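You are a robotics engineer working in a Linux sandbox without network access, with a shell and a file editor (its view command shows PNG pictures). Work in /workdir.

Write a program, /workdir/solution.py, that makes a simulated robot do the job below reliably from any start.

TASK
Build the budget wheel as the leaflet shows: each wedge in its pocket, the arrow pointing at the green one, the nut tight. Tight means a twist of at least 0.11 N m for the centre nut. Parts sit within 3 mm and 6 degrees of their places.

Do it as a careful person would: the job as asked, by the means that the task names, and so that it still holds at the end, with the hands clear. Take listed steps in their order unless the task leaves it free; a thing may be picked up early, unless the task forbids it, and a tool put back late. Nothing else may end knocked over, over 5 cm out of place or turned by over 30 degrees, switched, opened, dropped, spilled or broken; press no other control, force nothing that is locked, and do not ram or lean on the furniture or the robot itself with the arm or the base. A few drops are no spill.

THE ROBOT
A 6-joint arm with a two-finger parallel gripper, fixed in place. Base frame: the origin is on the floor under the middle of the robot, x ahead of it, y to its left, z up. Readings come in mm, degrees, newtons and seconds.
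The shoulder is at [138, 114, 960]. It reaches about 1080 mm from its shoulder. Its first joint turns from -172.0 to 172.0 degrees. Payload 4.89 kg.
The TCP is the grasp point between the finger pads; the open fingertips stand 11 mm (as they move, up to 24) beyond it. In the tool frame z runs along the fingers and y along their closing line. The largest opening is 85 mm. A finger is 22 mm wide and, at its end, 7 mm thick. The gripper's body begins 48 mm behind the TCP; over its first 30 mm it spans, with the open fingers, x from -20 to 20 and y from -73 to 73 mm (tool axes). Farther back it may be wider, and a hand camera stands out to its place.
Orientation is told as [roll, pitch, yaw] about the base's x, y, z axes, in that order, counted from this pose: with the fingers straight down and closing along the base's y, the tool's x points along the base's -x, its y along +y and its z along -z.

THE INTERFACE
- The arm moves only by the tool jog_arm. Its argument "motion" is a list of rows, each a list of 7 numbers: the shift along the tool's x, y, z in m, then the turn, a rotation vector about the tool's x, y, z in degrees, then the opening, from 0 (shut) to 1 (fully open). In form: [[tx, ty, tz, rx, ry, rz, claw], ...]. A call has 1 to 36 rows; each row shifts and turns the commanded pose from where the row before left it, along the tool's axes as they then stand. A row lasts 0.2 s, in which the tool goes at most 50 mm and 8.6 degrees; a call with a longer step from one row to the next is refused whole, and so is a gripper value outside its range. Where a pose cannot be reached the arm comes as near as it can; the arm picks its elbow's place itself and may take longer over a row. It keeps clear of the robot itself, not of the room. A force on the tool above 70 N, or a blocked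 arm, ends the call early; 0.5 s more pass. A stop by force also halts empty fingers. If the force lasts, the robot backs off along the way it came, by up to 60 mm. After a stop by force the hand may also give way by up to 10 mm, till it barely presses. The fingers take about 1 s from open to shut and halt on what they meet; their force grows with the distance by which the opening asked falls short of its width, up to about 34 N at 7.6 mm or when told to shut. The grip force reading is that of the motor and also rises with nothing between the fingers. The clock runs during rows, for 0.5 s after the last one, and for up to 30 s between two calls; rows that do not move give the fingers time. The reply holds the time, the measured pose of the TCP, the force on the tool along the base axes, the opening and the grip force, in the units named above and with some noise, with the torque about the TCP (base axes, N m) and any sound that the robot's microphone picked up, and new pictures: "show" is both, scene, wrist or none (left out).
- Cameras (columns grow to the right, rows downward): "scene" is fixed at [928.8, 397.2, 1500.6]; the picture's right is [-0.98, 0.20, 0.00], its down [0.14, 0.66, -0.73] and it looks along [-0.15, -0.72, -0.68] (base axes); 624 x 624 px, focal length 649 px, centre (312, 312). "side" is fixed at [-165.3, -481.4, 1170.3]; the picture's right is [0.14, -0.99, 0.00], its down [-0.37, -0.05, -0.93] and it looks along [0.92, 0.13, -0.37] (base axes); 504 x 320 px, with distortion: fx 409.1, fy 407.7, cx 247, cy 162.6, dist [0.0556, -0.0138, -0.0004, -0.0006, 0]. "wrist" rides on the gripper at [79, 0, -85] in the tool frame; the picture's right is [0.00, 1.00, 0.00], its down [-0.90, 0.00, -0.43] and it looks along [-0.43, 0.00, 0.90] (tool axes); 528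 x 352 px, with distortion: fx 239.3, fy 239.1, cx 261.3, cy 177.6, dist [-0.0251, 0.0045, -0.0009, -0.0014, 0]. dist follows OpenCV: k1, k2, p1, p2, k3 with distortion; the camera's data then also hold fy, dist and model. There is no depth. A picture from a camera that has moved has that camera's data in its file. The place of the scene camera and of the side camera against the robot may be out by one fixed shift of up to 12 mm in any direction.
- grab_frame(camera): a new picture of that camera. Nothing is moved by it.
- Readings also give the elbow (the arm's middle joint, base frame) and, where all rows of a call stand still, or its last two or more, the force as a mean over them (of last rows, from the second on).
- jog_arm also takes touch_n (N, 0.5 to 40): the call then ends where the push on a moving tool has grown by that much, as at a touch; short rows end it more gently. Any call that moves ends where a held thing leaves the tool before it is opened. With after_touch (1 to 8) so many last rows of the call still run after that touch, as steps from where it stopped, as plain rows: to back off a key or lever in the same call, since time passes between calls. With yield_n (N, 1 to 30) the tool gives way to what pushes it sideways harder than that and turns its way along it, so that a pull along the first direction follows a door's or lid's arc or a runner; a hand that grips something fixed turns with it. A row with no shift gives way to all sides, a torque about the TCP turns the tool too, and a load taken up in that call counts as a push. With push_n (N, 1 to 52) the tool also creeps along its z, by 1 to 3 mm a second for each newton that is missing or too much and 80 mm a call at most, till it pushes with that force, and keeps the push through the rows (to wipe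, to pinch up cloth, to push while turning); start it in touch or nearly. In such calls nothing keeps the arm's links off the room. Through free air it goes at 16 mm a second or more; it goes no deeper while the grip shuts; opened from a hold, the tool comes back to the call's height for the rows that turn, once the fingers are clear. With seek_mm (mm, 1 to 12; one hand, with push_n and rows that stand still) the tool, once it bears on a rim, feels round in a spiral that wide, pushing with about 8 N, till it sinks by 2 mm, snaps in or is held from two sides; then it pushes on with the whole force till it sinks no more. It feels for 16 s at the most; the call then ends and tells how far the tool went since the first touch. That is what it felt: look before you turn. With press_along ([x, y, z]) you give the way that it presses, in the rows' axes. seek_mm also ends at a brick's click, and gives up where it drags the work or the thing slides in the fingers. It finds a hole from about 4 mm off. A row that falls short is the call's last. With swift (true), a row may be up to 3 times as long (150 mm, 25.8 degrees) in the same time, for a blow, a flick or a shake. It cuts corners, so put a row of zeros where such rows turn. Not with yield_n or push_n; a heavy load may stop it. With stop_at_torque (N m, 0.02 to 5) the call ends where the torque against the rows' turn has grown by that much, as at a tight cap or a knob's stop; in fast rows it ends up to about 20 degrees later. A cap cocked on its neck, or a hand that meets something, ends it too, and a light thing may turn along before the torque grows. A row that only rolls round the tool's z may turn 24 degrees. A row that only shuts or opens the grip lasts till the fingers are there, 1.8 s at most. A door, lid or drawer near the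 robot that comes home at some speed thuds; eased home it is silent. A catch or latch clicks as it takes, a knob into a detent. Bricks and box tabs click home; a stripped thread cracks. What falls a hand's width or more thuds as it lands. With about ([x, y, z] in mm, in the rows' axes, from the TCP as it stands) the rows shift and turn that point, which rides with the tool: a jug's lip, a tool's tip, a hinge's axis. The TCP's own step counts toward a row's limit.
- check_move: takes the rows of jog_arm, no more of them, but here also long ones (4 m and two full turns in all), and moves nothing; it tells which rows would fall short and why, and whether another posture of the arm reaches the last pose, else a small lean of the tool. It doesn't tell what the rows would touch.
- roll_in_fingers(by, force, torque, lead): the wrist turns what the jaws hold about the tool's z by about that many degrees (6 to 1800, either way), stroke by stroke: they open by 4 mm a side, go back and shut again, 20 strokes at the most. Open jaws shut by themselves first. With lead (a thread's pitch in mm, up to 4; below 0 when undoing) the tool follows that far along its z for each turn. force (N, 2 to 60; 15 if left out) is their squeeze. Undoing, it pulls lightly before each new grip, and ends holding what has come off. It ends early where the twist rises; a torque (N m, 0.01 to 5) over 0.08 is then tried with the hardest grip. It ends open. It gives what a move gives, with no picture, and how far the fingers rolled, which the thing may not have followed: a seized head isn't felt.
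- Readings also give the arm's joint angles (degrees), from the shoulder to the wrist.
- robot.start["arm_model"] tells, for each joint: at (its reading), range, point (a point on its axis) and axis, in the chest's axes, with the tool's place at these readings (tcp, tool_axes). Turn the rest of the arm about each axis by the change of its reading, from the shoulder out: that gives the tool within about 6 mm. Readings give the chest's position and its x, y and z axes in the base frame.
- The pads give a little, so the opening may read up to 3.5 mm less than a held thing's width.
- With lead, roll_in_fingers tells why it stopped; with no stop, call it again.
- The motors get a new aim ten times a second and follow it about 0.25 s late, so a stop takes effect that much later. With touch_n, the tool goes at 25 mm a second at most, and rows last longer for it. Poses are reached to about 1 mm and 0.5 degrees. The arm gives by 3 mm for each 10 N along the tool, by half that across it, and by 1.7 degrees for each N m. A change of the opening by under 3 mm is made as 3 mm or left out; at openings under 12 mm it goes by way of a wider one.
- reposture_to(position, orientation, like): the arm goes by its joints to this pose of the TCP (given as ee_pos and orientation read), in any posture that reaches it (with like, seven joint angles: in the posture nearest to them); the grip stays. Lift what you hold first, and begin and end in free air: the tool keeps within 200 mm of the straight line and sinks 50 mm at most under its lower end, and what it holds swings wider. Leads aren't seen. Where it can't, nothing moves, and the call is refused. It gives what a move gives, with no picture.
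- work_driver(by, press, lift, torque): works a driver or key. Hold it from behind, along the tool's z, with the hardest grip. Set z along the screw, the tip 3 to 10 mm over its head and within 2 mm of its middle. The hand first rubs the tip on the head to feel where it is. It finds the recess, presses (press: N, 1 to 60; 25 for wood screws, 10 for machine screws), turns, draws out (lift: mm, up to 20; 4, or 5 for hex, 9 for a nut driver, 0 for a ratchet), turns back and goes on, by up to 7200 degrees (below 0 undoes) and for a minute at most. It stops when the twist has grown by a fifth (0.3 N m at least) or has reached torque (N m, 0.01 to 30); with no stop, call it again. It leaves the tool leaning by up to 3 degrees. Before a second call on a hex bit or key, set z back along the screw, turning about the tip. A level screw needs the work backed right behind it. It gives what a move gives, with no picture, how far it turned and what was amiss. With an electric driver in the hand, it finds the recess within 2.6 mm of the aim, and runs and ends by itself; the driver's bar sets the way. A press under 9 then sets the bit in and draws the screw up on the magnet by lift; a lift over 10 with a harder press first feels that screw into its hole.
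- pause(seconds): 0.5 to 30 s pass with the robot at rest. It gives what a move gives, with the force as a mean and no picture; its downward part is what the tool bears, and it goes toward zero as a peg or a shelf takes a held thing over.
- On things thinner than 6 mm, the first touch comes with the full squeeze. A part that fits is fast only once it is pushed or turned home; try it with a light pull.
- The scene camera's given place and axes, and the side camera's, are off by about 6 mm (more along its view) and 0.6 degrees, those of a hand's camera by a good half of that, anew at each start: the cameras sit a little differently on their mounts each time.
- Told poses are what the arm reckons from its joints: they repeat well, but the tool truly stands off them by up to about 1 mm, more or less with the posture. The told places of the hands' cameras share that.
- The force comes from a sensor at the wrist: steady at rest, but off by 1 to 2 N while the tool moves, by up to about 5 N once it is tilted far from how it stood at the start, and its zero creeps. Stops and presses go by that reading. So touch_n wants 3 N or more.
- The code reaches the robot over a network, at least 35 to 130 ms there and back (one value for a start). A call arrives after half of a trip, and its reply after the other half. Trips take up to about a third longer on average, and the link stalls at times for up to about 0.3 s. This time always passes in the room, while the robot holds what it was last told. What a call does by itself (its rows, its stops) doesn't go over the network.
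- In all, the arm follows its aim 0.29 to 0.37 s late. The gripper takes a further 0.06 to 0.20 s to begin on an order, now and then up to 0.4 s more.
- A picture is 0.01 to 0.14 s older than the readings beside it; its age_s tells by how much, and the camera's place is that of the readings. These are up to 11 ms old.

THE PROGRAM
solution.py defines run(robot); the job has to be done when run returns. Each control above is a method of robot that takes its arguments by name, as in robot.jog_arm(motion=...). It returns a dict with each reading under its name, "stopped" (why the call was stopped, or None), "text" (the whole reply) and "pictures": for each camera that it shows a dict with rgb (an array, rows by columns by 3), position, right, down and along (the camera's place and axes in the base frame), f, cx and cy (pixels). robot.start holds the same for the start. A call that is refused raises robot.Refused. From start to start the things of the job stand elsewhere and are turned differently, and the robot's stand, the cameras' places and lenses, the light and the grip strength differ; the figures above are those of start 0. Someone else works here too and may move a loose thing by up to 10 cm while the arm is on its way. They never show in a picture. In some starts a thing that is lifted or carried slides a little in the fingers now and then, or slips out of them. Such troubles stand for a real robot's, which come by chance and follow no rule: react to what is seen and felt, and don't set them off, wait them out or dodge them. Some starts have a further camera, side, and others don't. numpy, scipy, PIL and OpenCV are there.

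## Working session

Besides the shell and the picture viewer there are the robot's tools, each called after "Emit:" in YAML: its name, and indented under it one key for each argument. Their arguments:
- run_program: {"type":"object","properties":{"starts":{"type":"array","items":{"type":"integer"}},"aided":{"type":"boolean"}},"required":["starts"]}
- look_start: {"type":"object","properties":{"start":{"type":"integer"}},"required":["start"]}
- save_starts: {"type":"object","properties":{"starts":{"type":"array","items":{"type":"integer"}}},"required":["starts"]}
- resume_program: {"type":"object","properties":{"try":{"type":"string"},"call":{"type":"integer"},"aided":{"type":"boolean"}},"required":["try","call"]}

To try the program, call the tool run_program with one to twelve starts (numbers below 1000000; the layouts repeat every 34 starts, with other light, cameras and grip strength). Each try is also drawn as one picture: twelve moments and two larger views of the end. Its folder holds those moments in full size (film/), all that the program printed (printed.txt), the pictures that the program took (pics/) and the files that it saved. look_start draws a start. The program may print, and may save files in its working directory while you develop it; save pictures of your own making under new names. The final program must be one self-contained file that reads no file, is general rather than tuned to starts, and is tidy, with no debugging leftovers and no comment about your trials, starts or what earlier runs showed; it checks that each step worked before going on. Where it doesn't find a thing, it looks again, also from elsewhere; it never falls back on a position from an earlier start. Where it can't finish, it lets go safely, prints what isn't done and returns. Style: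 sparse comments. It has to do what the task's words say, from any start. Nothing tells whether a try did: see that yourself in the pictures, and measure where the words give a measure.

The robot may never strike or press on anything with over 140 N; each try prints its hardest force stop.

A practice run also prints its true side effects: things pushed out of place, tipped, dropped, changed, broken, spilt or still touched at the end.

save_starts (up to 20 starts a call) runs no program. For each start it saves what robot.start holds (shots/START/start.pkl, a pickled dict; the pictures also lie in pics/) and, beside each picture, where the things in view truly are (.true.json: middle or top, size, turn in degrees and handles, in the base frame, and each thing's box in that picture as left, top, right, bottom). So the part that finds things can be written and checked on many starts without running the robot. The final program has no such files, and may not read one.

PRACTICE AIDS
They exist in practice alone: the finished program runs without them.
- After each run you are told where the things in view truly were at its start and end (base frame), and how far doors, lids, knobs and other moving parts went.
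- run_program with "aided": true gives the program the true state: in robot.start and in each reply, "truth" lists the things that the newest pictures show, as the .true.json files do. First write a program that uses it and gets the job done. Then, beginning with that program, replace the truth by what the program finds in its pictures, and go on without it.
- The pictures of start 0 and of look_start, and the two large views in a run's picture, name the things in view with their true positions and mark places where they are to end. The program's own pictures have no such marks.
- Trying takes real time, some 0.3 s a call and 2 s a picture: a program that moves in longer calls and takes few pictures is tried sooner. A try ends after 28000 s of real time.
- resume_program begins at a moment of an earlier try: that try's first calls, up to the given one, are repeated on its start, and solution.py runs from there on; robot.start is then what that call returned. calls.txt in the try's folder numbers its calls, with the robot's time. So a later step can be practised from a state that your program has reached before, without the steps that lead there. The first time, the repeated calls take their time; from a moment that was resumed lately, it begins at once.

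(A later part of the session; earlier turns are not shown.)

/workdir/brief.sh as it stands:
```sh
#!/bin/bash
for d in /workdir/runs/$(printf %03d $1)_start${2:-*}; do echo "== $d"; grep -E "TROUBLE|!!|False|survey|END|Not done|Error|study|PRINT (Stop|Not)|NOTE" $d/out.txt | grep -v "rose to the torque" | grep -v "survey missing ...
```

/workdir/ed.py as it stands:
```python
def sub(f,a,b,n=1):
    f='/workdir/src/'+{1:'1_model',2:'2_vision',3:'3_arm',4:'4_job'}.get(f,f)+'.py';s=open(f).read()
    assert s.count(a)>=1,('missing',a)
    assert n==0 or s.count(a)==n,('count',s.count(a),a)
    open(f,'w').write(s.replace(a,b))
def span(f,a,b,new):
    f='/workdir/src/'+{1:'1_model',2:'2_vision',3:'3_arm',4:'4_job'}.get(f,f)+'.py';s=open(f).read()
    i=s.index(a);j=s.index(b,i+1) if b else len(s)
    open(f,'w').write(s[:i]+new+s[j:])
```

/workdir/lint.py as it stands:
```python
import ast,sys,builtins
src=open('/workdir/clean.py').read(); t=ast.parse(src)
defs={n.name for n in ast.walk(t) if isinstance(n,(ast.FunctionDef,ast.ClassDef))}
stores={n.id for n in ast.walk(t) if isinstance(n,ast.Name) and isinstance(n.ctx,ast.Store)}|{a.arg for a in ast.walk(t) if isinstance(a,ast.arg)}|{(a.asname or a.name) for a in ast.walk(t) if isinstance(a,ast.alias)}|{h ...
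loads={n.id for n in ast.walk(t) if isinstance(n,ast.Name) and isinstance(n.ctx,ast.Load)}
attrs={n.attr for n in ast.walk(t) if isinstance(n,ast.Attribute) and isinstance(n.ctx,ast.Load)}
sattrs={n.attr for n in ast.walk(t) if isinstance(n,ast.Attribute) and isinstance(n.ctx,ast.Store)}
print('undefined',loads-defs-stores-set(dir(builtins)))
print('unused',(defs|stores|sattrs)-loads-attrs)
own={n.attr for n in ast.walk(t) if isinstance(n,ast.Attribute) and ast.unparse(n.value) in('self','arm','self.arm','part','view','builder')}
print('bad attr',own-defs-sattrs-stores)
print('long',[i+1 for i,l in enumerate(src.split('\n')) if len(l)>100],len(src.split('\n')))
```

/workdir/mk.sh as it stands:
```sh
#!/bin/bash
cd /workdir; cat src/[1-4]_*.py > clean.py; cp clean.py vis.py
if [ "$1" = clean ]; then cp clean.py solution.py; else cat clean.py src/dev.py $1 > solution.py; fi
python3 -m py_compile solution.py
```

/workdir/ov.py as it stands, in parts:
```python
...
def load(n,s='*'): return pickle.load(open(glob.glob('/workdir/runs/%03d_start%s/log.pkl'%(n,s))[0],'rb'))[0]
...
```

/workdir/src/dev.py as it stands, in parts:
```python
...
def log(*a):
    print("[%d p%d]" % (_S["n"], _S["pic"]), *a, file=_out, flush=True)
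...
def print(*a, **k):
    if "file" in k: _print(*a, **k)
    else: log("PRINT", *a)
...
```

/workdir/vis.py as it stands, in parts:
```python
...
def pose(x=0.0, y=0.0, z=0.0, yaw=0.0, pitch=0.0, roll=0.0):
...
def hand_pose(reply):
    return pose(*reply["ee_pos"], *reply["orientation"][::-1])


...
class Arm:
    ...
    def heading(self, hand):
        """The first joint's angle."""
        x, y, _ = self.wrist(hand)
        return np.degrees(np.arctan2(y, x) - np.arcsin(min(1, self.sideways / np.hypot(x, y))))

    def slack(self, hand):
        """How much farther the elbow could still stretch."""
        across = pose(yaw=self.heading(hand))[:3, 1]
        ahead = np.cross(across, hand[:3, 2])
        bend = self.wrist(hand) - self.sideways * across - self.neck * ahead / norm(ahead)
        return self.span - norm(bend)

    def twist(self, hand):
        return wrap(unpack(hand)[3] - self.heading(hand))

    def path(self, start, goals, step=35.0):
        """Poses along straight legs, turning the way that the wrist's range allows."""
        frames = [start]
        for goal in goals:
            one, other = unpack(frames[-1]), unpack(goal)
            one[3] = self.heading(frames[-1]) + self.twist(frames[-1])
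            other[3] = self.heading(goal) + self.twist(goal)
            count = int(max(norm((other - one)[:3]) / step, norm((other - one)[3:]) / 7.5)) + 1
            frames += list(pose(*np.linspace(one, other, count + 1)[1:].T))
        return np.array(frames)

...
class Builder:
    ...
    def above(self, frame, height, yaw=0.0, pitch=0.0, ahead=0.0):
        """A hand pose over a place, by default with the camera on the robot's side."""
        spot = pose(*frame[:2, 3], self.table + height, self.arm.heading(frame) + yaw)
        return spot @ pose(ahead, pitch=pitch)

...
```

Emit:
run_program:
  starts: [1,6,12]
  aided: true

```text
start 1: the program ran to its end; ended at 434 s after 198 calls; force stops 0; side effects: none; picture: runs/026_start1/film.png
truly, at the start (base frame, mm): round budget board middle [670.0, -334.0, 772.0], turned 39.0 degrees; blue wedge middle [603.0, -668.0, 757.0], turned -65.0 degrees; orange wedge middle [846.0, -172.0, 757.0], turned 47.0 degrees; purple wedge middle [434.0, -410.0, 757.0], turned -137.0 degrees; green wedge middle [456.0, -564.0, 757.0], turned -133.0 degrees; red wedge middle [776.0, -33.0, 757.0], turned 46.0 degrees; teal wedge middle [560.0, -498.0, 757.0], turned -133.0 degrees; yellow wedge middle [716.0, -120.0, 757.0], turned -69.0 degrees; pink wedge middle [373.0, -505.0, 757.0], turned -128.0 degrees; hub disc middle [907.0, -59.0, 745.0], turned -157.0 degrees; pointer arrow middle [522.0, -454.0, 745.0], turned 48.0 degrees; centre nut middle [689.0, -562.0, 748.0], turned -48.0 degrees
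truly, at the end (base frame, mm): round budget board middle [670.0, -334.0, 772.0], turned 39.0 degrees; blue wedge middle [603.0, -668.0, 757.0], turned -65.0 degrees; orange wedge middle [846.0, -172.0, 757.0], turned 47.0 degrees; purple wedge middle [727.0, -338.0, 775.0], turned -4.0 degrees; green wedge middle [456.0, -564.0, 757.0], turned -133.0 degrees; red wedge middle [776.0, -33.0, 757.0], turned 46.0 degrees; teal wedge middle [640.0, -286.0, 775.0], turned 121.0 degrees; yellow wedge middle [622.0, -305.0, 775.0], turned 148.0 degrees; pink wedge middle [615.0, -324.0, 775.0], turned 170.0 degrees; hub disc middle [907.0, -59.0, 745.0], turned -157.0 degrees; pointer arrow middle [522.0, -454.0, 745.0], turned 48.0 degrees; centre nut middle [689.0, -562.0, 748.0], turned -48.0 degrees; wheel leaflet middle [1035.0, -207.0, 873.0], turned -135.0 degrees
truly, parts that move: third window handle turns from 0 (shut) to 90 (open) degrees: 0 at the start, 0 to 0 on the way, 0 at the end

start 6: the program ran to its end; ended at 323 s after 136 calls; force stops 0; side effects: none; picture: runs/026_start6/film.png
truly, at the start (base frame, mm): round budget board middle [618.0, -522.0, 772.0], turned -131.0 degrees; blue wedge middle [496.0, -864.0, 757.0], turned 83.0 degrees; orange wedge middle [739.0, -370.0, 757.0], turned -119.0 degrees; purple wedge middle [362.0, -583.0, 757.0], turned -5.0 degrees; green wedge middle [393.0, -740.0, 757.0], turned -129.0 degrees; red wedge middle [879.0, -195.0, 757.0], turned 33.0 degrees; teal wedge middle [575.0, -753.0, 757.0], turned 133.0 degrees; yellow wedge middle [609.0, -299.0, 757.0], turned -109.0 degrees; pink wedge middle [293.0, -652.0, 757.0], turned -62.0 degrees; hub disc middle [727.0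, -211.0, 745.0], turned -49.0 degrees; pointer arrow middle [475.0, -629.0, 745.0], turned 0.0 degrees; centre nut middle [671.0, -689.0, 748.0], turned -174.0 degrees
truly, at the end (base frame, mm): round budget board middle [618.0, -522.0, 772.0], turned -131.0 degrees; blue wedge middle [496.0, -864.0, 757.0], turned 83.0 degrees; orange wedge middle [739.0, -370.0, 757.0], turned -119.0 degrees; purple wedge middle [362.0, -583.0, 757.0], turned -5.0 degrees; green wedge middle [393.0, -740.0, 757.0], turned -129.0 degrees; red wedge middle [879.0, -195.0, 757.0], turned 33.0 degrees; teal wedge middle [575.0, -753.0, 757.0], turned 133.0 degrees; yellow wedge middle [671.0, -542.0, 775.0], turned -21.0 degrees; pink wedge middle [674.0, -521.0, 775.0], turned 1.0 degrees; hub disc middle [727.0, -211.0, 745.0], turned -49.0 degrees; pointer arrow middle [475.0, -629.0, 745.0], turned 0.0 degrees; centre nut middle [671.0, -689.0, 748.0], turned -174.0 degrees
truly, parts that move: third window handle turns from 0 (shut) to 90 (open) degrees: 0 at the start, 0 to 0 on the way, 0 at the end

start 12: the program ran to its end; ended at 554 s after 226 calls; force stops 0; side effects: none; picture: runs/026_start12/film.png
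truly, at the start (base frame, mm): round budget board middle [566.0, -353.0, 772.0], turned -135.0 degrees; blue wedge middle [446.0, -711.0, 757.0], turned -142.0 degrees; orange wedge middle [780.0, -133.0, 757.0], turned -9.0 degrees; purple wedge middle [342.0, -399.0, 757.0], turned -57.0 degrees; green wedge middle [350.0, -618.0, 757.0], turned -135.0 degrees; red wedge middle [709.0, -38.0, 757.0], turned 45.0 degrees; teal wedge middle [472.0, -563.0, 757.0], turned -55.0 degrees; yellow wedge middle [619.0, -171.0, 757.0], turned 79.0 degrees; pink wedge middle [266.0, -528.0, 757.0], turned -86.0 degrees; hub disc middle [891.0, -13.0, 745.0], turned -29.0 degrees; pointer arrow middle [436.0, -448.0, 745.0], turned -158.0 degrees; centre nut middle [567.0, -604.0, 748.0], turned -110.0 degrees
truly, at the end (base frame, mm): round budget board middle [566.0, -353.0, 772.0], turned -135.0 degrees; blue wedge middle [446.0, -711.0, 757.0], turned -142.0 degrees; orange wedge middle [780.0, -133.0, 757.0], turned -9.0 degrees; purple wedge middle [510.0, -355.0, 775.0], turned -178.0 degrees; green wedge middle [349.0, -560.0, 757.0], turned -138.0 degrees; red wedge middle [709.0, -38.0, 757.0], turned 45.0 degrees; teal wedge middle [600.0, -398.0, 775.0], turned -52.0 degrees; yellow wedge middle [617.0, -377.0, 775.0], turned -25.0 degrees; pink wedge middle [621.0, -357.0, 775.0], turned -4.0 degrees; hub disc middle [891.0, -13.0, 745.0], turned -29.0 degrees; pointer arrow middle [436.0, -448.0, 745.0], turned -158.0 degrees; centre nut middle [567.0, -604.0, 748.0], turned -110.0 degrees; wheel leaflet middle [929.0, -243.0, 873.0], turned -135.0 degrees
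truly, parts that move: third window handle turns from 0 (shut) to 90 (open) degrees: 0 at the start, 0 to 0 on the way, 0 at the end
```

```bash
cd /workdir && ./brief.sh 26
```

```text
== /workdir/runs/026_start1
[32 p13] TROUBLE ['take:pink'] the grip missed
[32 p13] NOTE topple failed the grip missed
[59 p19] NOTE done pink {'name': 'pink wedge', 'centre': [615.0, -324.0, 775.0], 'size': [80.0, 27.0, 34.0], 'yaw': 170.0, 'tilt': 0, 'foot_top_z': [758.0, 792.0]}
[72 p21] NOTE toppled 1.0 {'name': 'yellow wedge', 'centre': [680.0, -120.0, 751.0], 'size': [80.0, 39.0, 34.0], 'yaw': -91.0, 'tilt': 90, 'foot_top_z': [723.0, 778.0]}
[78 p24] study yellow True [0.66, 0.65, 0.87, 0.86] [ 696.06 -138.94 755.77 -91.02 -12.62 90. ] vs true [-0.3 16.4 21.8 -0. ] tilt 90
[108 p30] NOTE done yellow {'name': 'yellow wedge', 'centre': [622.0, -305.0, 775.0], 'size': [80.0, 39.0, 34.0], 'yaw': 148.0, 'tilt': 0, 'foot_top_z': [758.0, 792.0]}
[120 p32] NOTE toppled 1.0 {'name': 'teal wedge', 'centre': [545.0, -489.0, 752.0], 'size': [80.0, 45.0, 34.0], 'yaw': -158.0, 'tilt': 90, 'foot_top_z': [721.0, 784.0]}
[126 p35] study teal True [0.66, 0.36, 0.93, 0.35] [ 534.11 -511.67 757.55 -158.6 -14.4 90.01] vs true [-0.4 16.9 22.5 -0.6] tilt 90
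[161 p41] NOTE done teal {'name': 'teal wedge', 'centre': [640.0, -286.0, 775.0], 'size': [80.0, 45.0, 34.0], 'yaw': 121.0, 'tilt': 0, 'foot_top_z': [758.0, 792.0]}
[168 p42] !! ['stopped in row 6: the held thing left the tool; the commanded pose is now the measured one']
[168 p42] TROUBLE ['set_down:purple'] it slipped out of the fingers
[168 p42] NOTE topple failed it slipped out of the fingers
[177 p45] study purple True [0.23, 0.35, 0.26, 0.28, 0.98, 0.36, 0.98, 0.39] [ 406.12 -414.73 740.6 -140.82 0. 0. ] vs true [-0.1 -0.2 0.6 0.2] tilt 0
[198 p50] NOTE done purple {'name': 'purple wedge', 'centre': [727.0, -338.0, 775.0], 'size': [80.0, 56.0, 34.0], 'yaw': -4.0, 'tilt': 0, 'foot_top_z': [758.0, 792.0]}
[198 p50] PRINT Stopped: end of test
[198 p50] PRINT Not fitted: blue, orange, green, red, hub, arrow, nut
[198 p50] END 433.4
== /workdir/runs/026_start12
[39 p14] NOTE toppled 1.0 {'name': 'pink wedge', 'centre': [261.0, -523.0, 747.0], 'size': [80.0, 27.0, 34.0], 'yaw': -101.0, 'tilt': 90, 'foot_top_z': [728.0, 767.0]}
[45 p17] study pink True [0.65, 0.64, 0.89, 0.89] [ 274.56 -544.11 750.5 -101.37 -9. 90. ] vs true [-0.9 17.3 20.5 -0.4] tilt 90
[76 p23] NOTE done pink {'name': 'pink wedge', 'centre': [621.0, -357.0, 775.0], 'size': [80.0, 27.0, 34.0], 'yaw': -4.0, 'tilt': 0, 'foot_top_z': [758.0, 792.0]}
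[88 p25] NOTE toppled -1.0 {'name': 'yellow wedge', 'centre': [588.0, -124.0, 751.0], 'size': [80.0, 39.0, 34.0], 'yaw': 11.0, 'tilt': 90, 'foot_top_z': [723.0, 778.0]}
[94 p28] study yellow True [0.91, 0.38, 0.65, 0.38] [ 609.62 -136.94 755.21 11.1 -12.6 -90. ] vs true [ -0.2 -16.8 21.2 0.1] tilt 90
[125 p34] NOTE done yellow {'name': 'yellow wedge', 'centre': [617.0, -377.0, 775.0], 'size': [80.0, 39.0, 34.0], 'yaw': -25.0, 'tilt': 0, 'foot_top_z': [758.0, 792.0]}
[137 p36] NOTE toppled 1.0 {'name': 'teal wedge', 'centre': [435.0, -570.0, 752.0], 'size': [80.0, 45.0, 34.0], 'yaw': -81.0, 'tilt': 90, 'foot_top_z': [721.0, 784.0]}
[143 p39] study teal True [0.64, 0.63, 0.87, 0.86] [ 454.5 -584.88 757.51 -80.55 -14.4 90. ] vs true [-1.3 16.9 22.5 0.5] tilt 90
[173 p45] NOTE done teal {'name': 'teal wedge', 'centre': [600.0, -398.0, 775.0], 'size': [80.0, 45.0, 34.0], 'yaw': -52.0, 'tilt': 0, 'foot_top_z': [758.0, 792.0]}
[185 p47] NOTE toppled 1.0 {'name': 'purple wedge', 'centre': [370.0, -408.0, 756.0], 'size': [80.0, 56.0, 34.0], 'yaw': 1.0, 'tilt': 90, 'foot_top_z': [717.0, 795.0]}
[191 p50] study purple True [0.62, 0.63, 0.8, 0.8] [ 387.73 -391.02 761.92 1.1 -18. 89.97] vs true [-1. 16.7 22.9 0.1] tilt 90
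[196 p50] !! ['stopped in row 5: the held thing left the tool; the commanded pose is now the measured one']
[196 p50] TROUBLE ['approach:purple', 'stand_up:purple', 'set_down:purple'] it slipped out of the fingers
[208 p55] study purple True [0.38, 0.36, 0.44, 0.32, 0.96, 0.96, 0.96, 0.97] [ 384.9 -393.5 740.82 36.58 0. 0. ] vs true [-0.2 0.2 0.8 -0.4] tilt 0
[226 p60] NOTE done purple {'name': 'purple wedge', 'centre': [510.0, -355.0, 775.0], 'size': [80.0, 56.0, 34.0], 'yaw': -178.0, 'tilt': 0, 'foot_top_z': [758.0, 792.0]}
[226 p60] PRINT Stopped: end of test
[226 p60] PRINT Not fitted: blue, orange, green, red, hub, arrow, nut
[226 p60] END 554.1
== /workdir/runs/026_start6
[38 p14] NOTE toppled 1.0 {'name': 'pink wedge', 'centre': [288.0, -658.0, 747.0], 'size': [80.0, 27.0, 34.0], 'yaw': -77.0, 'tilt': 90, 'foot_top_z': [728.0, 767.0]}
[44 p17] study pink True [0.62, 0.35, 0.86, 0.34] [ 308.45 -672.65 749.72 -77.09 -9. 89.99] vs true [-0.1 16.6 19.7 -0.1] tilt 90
[77 p23] NOTE done pink {'name': 'pink wedge', 'centre': [674.0, -521.0, 775.0], 'size': [80.0, 27.0, 34.0], 'yaw': 1.0, 'tilt': 0, 'foot_top_z': [758.0, 792.0]}
[89 p25] NOTE toppled -1.0 {'name': 'yellow wedge', 'centre': [645.0, -298.0, 751.0], 'size': [80.0, 39.0, 34.0], 'yaw': -87.0, 'tilt': 90, 'foot_top_z': [723.0, 778.0]}
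[95 p28] study yellow True [0.85, 0.84, 0.64, 0.64] [ 629.11 -316.85 754.6 -86.71 -12.6 -89.99] vs true [ -1. -16.9 20.6 0.3] tilt 90
[130 p34] NOTE done yellow {'name': 'yellow wedge', 'centre': [671.0, -542.0, 775.0], 'size': [80.0, 39.0, 34.0], 'yaw': -21.0, 'tilt': 0, 'foot_top_z': [758.0, 792.0]}
[134 p35] TROUBLE ['take:teal', 'settle'] a pose was out of reach
[134 p35] NOTE topple failed a pose was out of reach
[136 p35] PRINT Stopped: a pose was out of reach
[136 p35] PRINT Not fitted: blue, orange, purple, green, red, teal, hub, arrow, nut
[136 p35] END 323.4
```

```bash
cd /workdir && ./py - <<'EOF'
import pickle,numpy as np
from vis import *
S=pickle.load(open('runs/026_start6/log.pkl','rb'))[1]
for k in range(130,137):
    if k in S: r=S[k]['reply']; print(k,S[k]['ctx'],r['ee_pos'],r['orientation'],r['joint angles'],r['ft_force'],r['stopped'],r['grip_width'], [x for x in r if x not in S[130]['reply']])
S=pickle.load(open('runs/026_start1/log.pkl','rb'))[1]
for k in range(27,35):
    if k in S: r=S[k]['reply']; print(k,S[k]['ctx'],r['ee_pos'],r['orientation'],r['ft_force'],r['stopped'],r['grip_width'])
for k in range(78,96):
    if k in S: r=S[k]['reply']; print(k,S[k]['ctx'][2:],r['ee_pos'],r['orientation'],r['ft_force'],r['stopped'],r['grip_width'])
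EOF
sed -n 1,30p runs/026_start1/out.txt | cut -c1-200
```

```text
130 ['measure_flat:teal'] [688.0, -548.7, 844.3] [0.0, -0.4, 18.8] [-50.5, 55.1, 0.0, 52.3, 107.5, 89.6, -69.3] [0.3, -0.8, -0.6] None 80.4 []
131 ['measure_flat:teal'] [561.8, -739.2, 856.1] [-0.3, 0.1, -126.8] [-64.4, 67.8, 0.0, 25.4, 92.8, 90.1, 62.4] [0.3, 0.2, 0.0] None 44.4 ['mean force']
132 [] [561.8, -739.2, 856.1] [-0.3, 0.1, -126.8] [-64.4, 67.8, 0.0, 25.4, 92.8, 90.1, 62.4] [0.3, 0.2, 0.0] None 44.4 ['mean force']
133 ['take:teal', 'settle'] [562.4, -735.7, 856.7] [0.2, 6.7, -94.7] [-65.3, 78.0, 0.0, 3.3, 75.6, 86.5, 29.2] [0.2, 0.7, -0.3] None 27.6 ['out of reach, approached as far as the arm can']
134 [] [561.5, -733.5, 854.9] [0.3, 7.2, -91.2] [-65.2, 78.6, 0.0, 2.2, 74.5, 86.6, 25.8] [0.5, -0.6, -0.7] None 27.6 ['out of reach, approached as far as the arm can']
135 [] [561.4, -733.5, 854.9] [0.3, 7.2, -91.2] [-65.2, 78.6, 0.0, 2.2, 74.4, 86.6, 25.8] [0.2, -0.4, -0.9] None 36.4 ['mean force']
27 ['measure_flat:pink'] [361.0, -519.2, 857.4] [0.0, 0.2, -48.2] [0.8, -0.5, 0.2] None 44.0
28 [] [361.0, -519.2, 857.4] [0.0, 0.2, -48.2] [0.8, -0.5, 0.2] None 44.0
29 ['take:pink', 'settle'] [371.0, -531.5, 861.9] [0.0, 40.1, -47.7] [-0.7, 2.8, 4.1] None 28.0
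30 ['take:pink'] [371.0, -531.3, 811.8] [0.0, 40.1, -47.7] [0.1, 2.1, 4.1] None 28.0
31 ['take:pink'] [370.9, -531.8, 785.7] [0.0, 40.1, -47.7] [0.2, 2.4, 4.1] None 28.0
32 [] [370.8, -531.6, 786.0] [0.2, 39.8, -47.2] [0.2, 2.7, 3.7] None 0.0
33 [] [370.8, -531.6, 786.0] [0.2, 39.8, -47.2] [0.2, 2.8, 4.0] None 22.8
34 ['fit_part:pink', 'approach:pink', 'measure_flat:pink'] [370.9, -531.7, 830.7] [0.2, 39.7, -47.2] [0.4, 2.4, 3.5] None 22.8
78 ['stand_up:yellow'] [710.7, -139.6, 880.9] [-0.1, 0.1, 46.3] [-0.2, 0.0, 0.0] None 85.2
79 ['stand_up:yellow', 'take:yellow', 'settle'] [658.3, -138.3, 851.2] [0.2, -24.0, -1.1] [0.5, -1.3, 0.2] None 27.6
80 ['stand_up:yellow', 'take:yellow'] [659.4, -138.3, 800.7] [-0.4, -23.8, -0.9] [-0.2, -1.3, 0.4] None 27.6
81 ['stand_up:yellow', 'take:yellow'] [659.5, -138.4, 774.0] [-0.4, -23.8, -0.9] [0.3, -1.3, 0.7] None 27.6
82 ['stand_up:yellow', 'set_down:yellow'] [659.4, -138.4, 774.1] [-0.3, -23.9, -0.9] [0.3, -1.8, 1.7] None 14.0
83 ['stand_up:yellow', 'set_down:yellow'] [659.1, -138.1, 849.3] [-0.4, -23.8, -0.9] [0.0, -1.7, -0.7] None 14.0
84 ['stand_up:yellow', 'set_down:yellow'] [701.0, -139.0, 864.0] [0.0, 40.0, -7.7] [1.0, 1.7, 2.1] None 14.0
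85 ['stand_up:yellow', 'set_down:yellow'] [702.9, -139.7, 788.6] [0.0, 39.9, -7.7] [1.1, 1.3, 2.5] stopped in row 27: the force on the tool changed by as much as was asked; the commanded pose now lies on the row's line, as far along as the tool got 13.6
86 ['stand_up:yellow', 'set_down:yellow'] [702.9, -139.7, 788.6] [0.0, 40.0, -7.7] [0.9, 1.7, 2.9] None 22.8
87 ['measure_flat:yellow'] [702.2, -139.4, 833.7] [0.0, 39.9, -7.7] [0.7, 1.6, 2.3] None 22.8
88 ['measure_flat:yellow'] [704.8, -139.6, 858.4] [0.0, 0.1, 14.5] [0.4, -0.1, 0.7] None 43.6
89 [] [704.8, -139.6, 858.4] [0.0, 0.1, 14.5] [0.4, -0.1, 0.7] None 43.6
90 [] [705.4, -139.9, 857.0] [0.0, 0.1, 14.5] [0.3, 0.0, 0.4] None 27.6
91 ['confirm:yellow'] [705.2, -140.0, 807.8] [0.0, 0.1, 14.5] [0.4, 0.1, 1.2] None 27.6
92 ['settle'] [705.2, -140.0, 807.8] [0.0, 0.1, 14.5] [0.4, 0.1, 1.2] None 27.6
93 [] [705.5, -139.1, 808.0] [-0.2, -0.2, 14.3] [1.0, -0.5, 0.1] None 27.6
94 [] [706.2, -139.2, 782.3] [-0.2, -0.2, 14.3] [0.7, 0.2, 0.7] None 27.6
95 [] [706.1, -139.2, 782.3] [-0.2, -0.2, 14.3] [0.6, 0.1, 1.0] None 13.6
[4 p1] measure_board True [0.88] [ 672.7  -335.5   740.18   38.86]
[16 p7] calibrate [ 0.89 -2.62 -1.73  0.15 -0.23  0.03] 740.6 vs true [-0.1 -0.1  0.6 -0.5] tilt 0
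[26 p12] survey missing []
[28 p13] measure_flat pink 0.9759036144578312 [0.98] [ 361.15 -520.59  740.53 -128.48   -0.01    0.  ] vs true [ 0.6  0.3  0.5 -0.5] tilt 0
[32 p13] TROUBLE ['take:pink'] the grip missed
[32 p13] NOTE topple failed the grip missed
[36 p14] measure_flat pink 0.9418604651162791 [0.94] [ 307.27 -444.06  740.76 -136.54    0.     -0.  ] vs true [-0.1 -0.1  0.8 -0.5] tilt 0
[39 p15] confirm pink True [0.92] [ 306.82 -444.52  740.54 -136.66   -0.      0.  ] vs true [ 0.6 -0.1  0.5 -0.7] tilt 0
[41 p15] take pink [ -0.72   0.   -40.85 -80.16  -0.03  -0.41] 13.6 25.8 t 86.2
[44 p16] measure_held True [0.93] [ -0.62  -0.68 -41.09 -80.01  -0.25  -0.33] vs true [ 0.3  0.   1.2 -0. ] tilt 0
[44 p16] measure_board True [0.97] [ 669.85 -334.18  740.64   38.56]
[48 p17] measure_held True [0.89] [ -0.38  -0.5  -41.18 -80.16  -0.38  -0.32] vs true [ 0.   0.   0.9 -0.5] tilt 0
[48 p17] measure_board True [0.93] [ 669.82 -334.23  740.68   38.53]
[52 p17] rise 17.1 [-0.38  0.12 17.1  -0.09  0.29  0.18] [0.0, -0.1, 0.9]
[53 p17] rise 0.3 [-0.4   0.3   0.3  -0.09  0.29  0.18] [0.2, -0.5, 0.6]
[59 p19] measure_board True [0.94] [ 669.59 -334.17  741.08   38.38]
[59 p19] seated pink yes [-0.29  0.12  0.09  0.04 -0.09 -0.14]
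[59 p19] NOTE done pink {'name': 'pink wedge', 'centre': [615.0, -324.0, 775.0], 'size': [80.0, 27.0, 34.0], 'yaw': 170.0, 'tilt': 0, 'foot_top_z': [758.0, 792.0]}
[61 p20] measure_flat yellow 0.9888888888888889 [0.99] [ 723.38 -138.12  740.51  -68.96   -0.01    0.02] vs true [0.6 0.4 0.5 0. ] tilt 0
[66 p20] take yellow [ 17.78   0.   -43.94 -80.51  -7.97  38.94] 13.6 26.0 t 130.2
[72 p21] NOTE toppled 1.0 {'name': 'yellow wedge', 'centre': [680.0, -120.0, 751.0], 'size': [80.0, 39.0, 34.0], 'yaw': -91.0, 'tilt': 90, 'foot_top_z': [723.0, 778.0]}
[72 p21] measure_flat yellow 0 [] [ 710.96 -139.23  779.93  -78.69   -0.     -0.19] vs true [-0.3 31.3 45.9 12.3] tilt 90
[78 p24] study yellow True [0.66, 0.65, 0.87, 0.86] [ 696.06 -138.94  755.77  -91.02  -12.62   90.  ] vs true [-0.3 16.4 21.8 -0. ] tilt 90
[82 p24] take yellow [ 26.09   0.   -31.61 -84.93 -11.27  65.6 ] 14.0 26.0 t 173.6
[89 p25] measure_flat yellow 0.9888888888888889 [0.99] [ 705.65 -139.48  740.63  -85.68   -0.      0.  ] vs true [0.5 0.3 0.6 0.3] tilt 0
[92 p26] confirm yellow True [0.88] [ 705.82 -139.31  740.58  -85.69   -0.01    0.01] vs true [0.4 0.5 0.6 0.3] tilt 0
[95 p26] take yellow [ -0.44   0.   -41.72 -99.99   0.15  -0.22] 13.6 26.1 t 205.6
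[98 p27] measure_held True [0.57, 0.95] [ -0.66  -0.86 -52.9  -99.07  -0.59  -0.18] vs true [ 0.7 -0.2  1.   0. ] tilt 2
[98 p27] measure_board True [0.96] [ 669.59 -334.19  740.94   38.51]
[101 p28] measure_held True [0.88] [ -0.87  -1.04 -52.92 -99.36  -0.96  -0.19] vs true [-0.4 -0.1  1.2 -0.1] tilt 2
```

```bash
cd /workdir && ./py - <<'EOF'
from ed import *
sub(3,'''    def twist(self, hand):''','''    def drawn_in(self, hand):
        """The pose, moved towards the robot if it lies beyond the arm's reach."""
        outwards = pose(yaw=self.heading(hand))[:3, 0]
        return pose(*outwards * min(0, self.slack(hand) - 6)) @ hand

    def twist(self, hand):''')
sub(3,'frames += list(pose(*np.linspace(one, other, count + 1)[1:].T))','frames += map(self.drawn_in, pose(*np.linspace(one, other, count + 1)[1:].T))')
EOF
./mk.sh; ./py lint.py; ./py - <<'EOF'
import pickle,glob,numpy as np
from vis import *
out=[]
for f in sorted(glob.glob('runs/01[78]*/log.pkl'))+glob.glob('runs/026_start6/log.pkl'):
    S=pickle.load(open(f,'rb'))[1]
    n=int(f.split('start')[1].split('/')[0])
    class R: start=pickle.load(open('/workdir/shots/%d/start.pkl'%n,'rb'))
    a=Arm(R)
    m=min((a.slack(hand_pose(s['reply'])),s['reply']['joint angles'][3],s['ctx'][-1:]) for s in S.values())
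    print(n,m)
EOF
```

```text
undefined set()
unused {'run', '__init__', '_'}
bad attr set()
long [] 1343
18 (np.float64(47.98667755131066), 39.3, ['approach:nut'])
19 (np.float64(15.760241133741033), 22.8, ['approach:hub'])
20 (np.float64(59.43355128246685), 44.1, ['approach:hub'])
22 (np.float64(112.34113519676498), 60.8, ['approach:red'])
23 (np.float64(77.23380946158034), 50.3, ['approach:red'])
24 (np.float64(35.3159153943036), 33.8, ['approach:hub'])
25 (np.float64(4.440321807075861), 11.9, ['calibrate'])
26 (np.float64(21.882512778825912), 26.5, ['insert:blue'])
27 (np.float64(9.2928340836786), 17.3, ['approach:hub'])
28 (np.float64(23.278030693124833), 27.5, ['approach:hub'])
10 (np.float64(74.57453842608265), 49.4, ['approach:hub'])
11 (np.float64(78.91342441692359), 50.9, ['approach:hub'])
17 (np.float64(145.2647309326478), 69.5, ['insert:nut'])
25 (np.float64(6.151215517122864), 14.3, ['calibrate'])
29 (np.float64(61.1247733204018), 44.8, ['insert:hub'])
30 (np.float64(114.16526282673146), 61.4, ['calibrate'])
31 (np.float64(118.38848333158376), 62.6, ['calibrate'])
32 (np.float64(14.36889428893403), 21.7, ['approach:hub'])
33 (np.float64(16.845354350825232), 23.4, ['approach:hub'])
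7 (np.float64(48.96593310639025), 40.0, ['calibrate'])
6 (np.float64(0.6165306261145815), 2.2, [])
```

```bash
cd /workdir && ./py - <<'EOF'
from ed import *
sub(3,'outwards * min(0, self.slack(hand) - 6))','outwards * 1.2 * min(0, self.slack(hand) - 5))')
sub(4,'return spot @ pose(ahead, pitch=pitch)','return self.arm.drawn_in(spot @ pose(ahead, pitch=pitch))')
EOF
./mk.sh; python3 -c "
import random
used=[3400,5104,7010,9023,11236,20417,31562,45879,60331,77148]
print(sorted(u%34 for u in used))
random.seed(5)
L=[l for l in range(34) if l not in [u%34 for u in used]]
random.shuffle(L)
print([(l+34*random.randint(3000,29000)) for l in L])
print(L)"
```

```text
[0, 2, 4, 6, 10, 13, 13, 15, 16, 17]
[955099, 535893, 279794, 950865, 182156, 256620, 790465, 789919, 597611, 243166, 249333, 103979, 107942, 335366, 963896, 342049, 286759, 287482, 424309, 451419, 323603, 702775, 857194, 799116, 330168]
[5, 19, 8, 21, 18, 22, 33, 31, 27, 32, 11, 7, 26, 24, 30, 9, 3, 12, 23, 1, 25, 29, 20, 14, 28]
```

```bash
cd /workdir && ./mk.sh clean && ./py lint.py
```

```text
undefined set()
unused {'run', '__init__', '_'}
bad attr set()
long [] 1343
```

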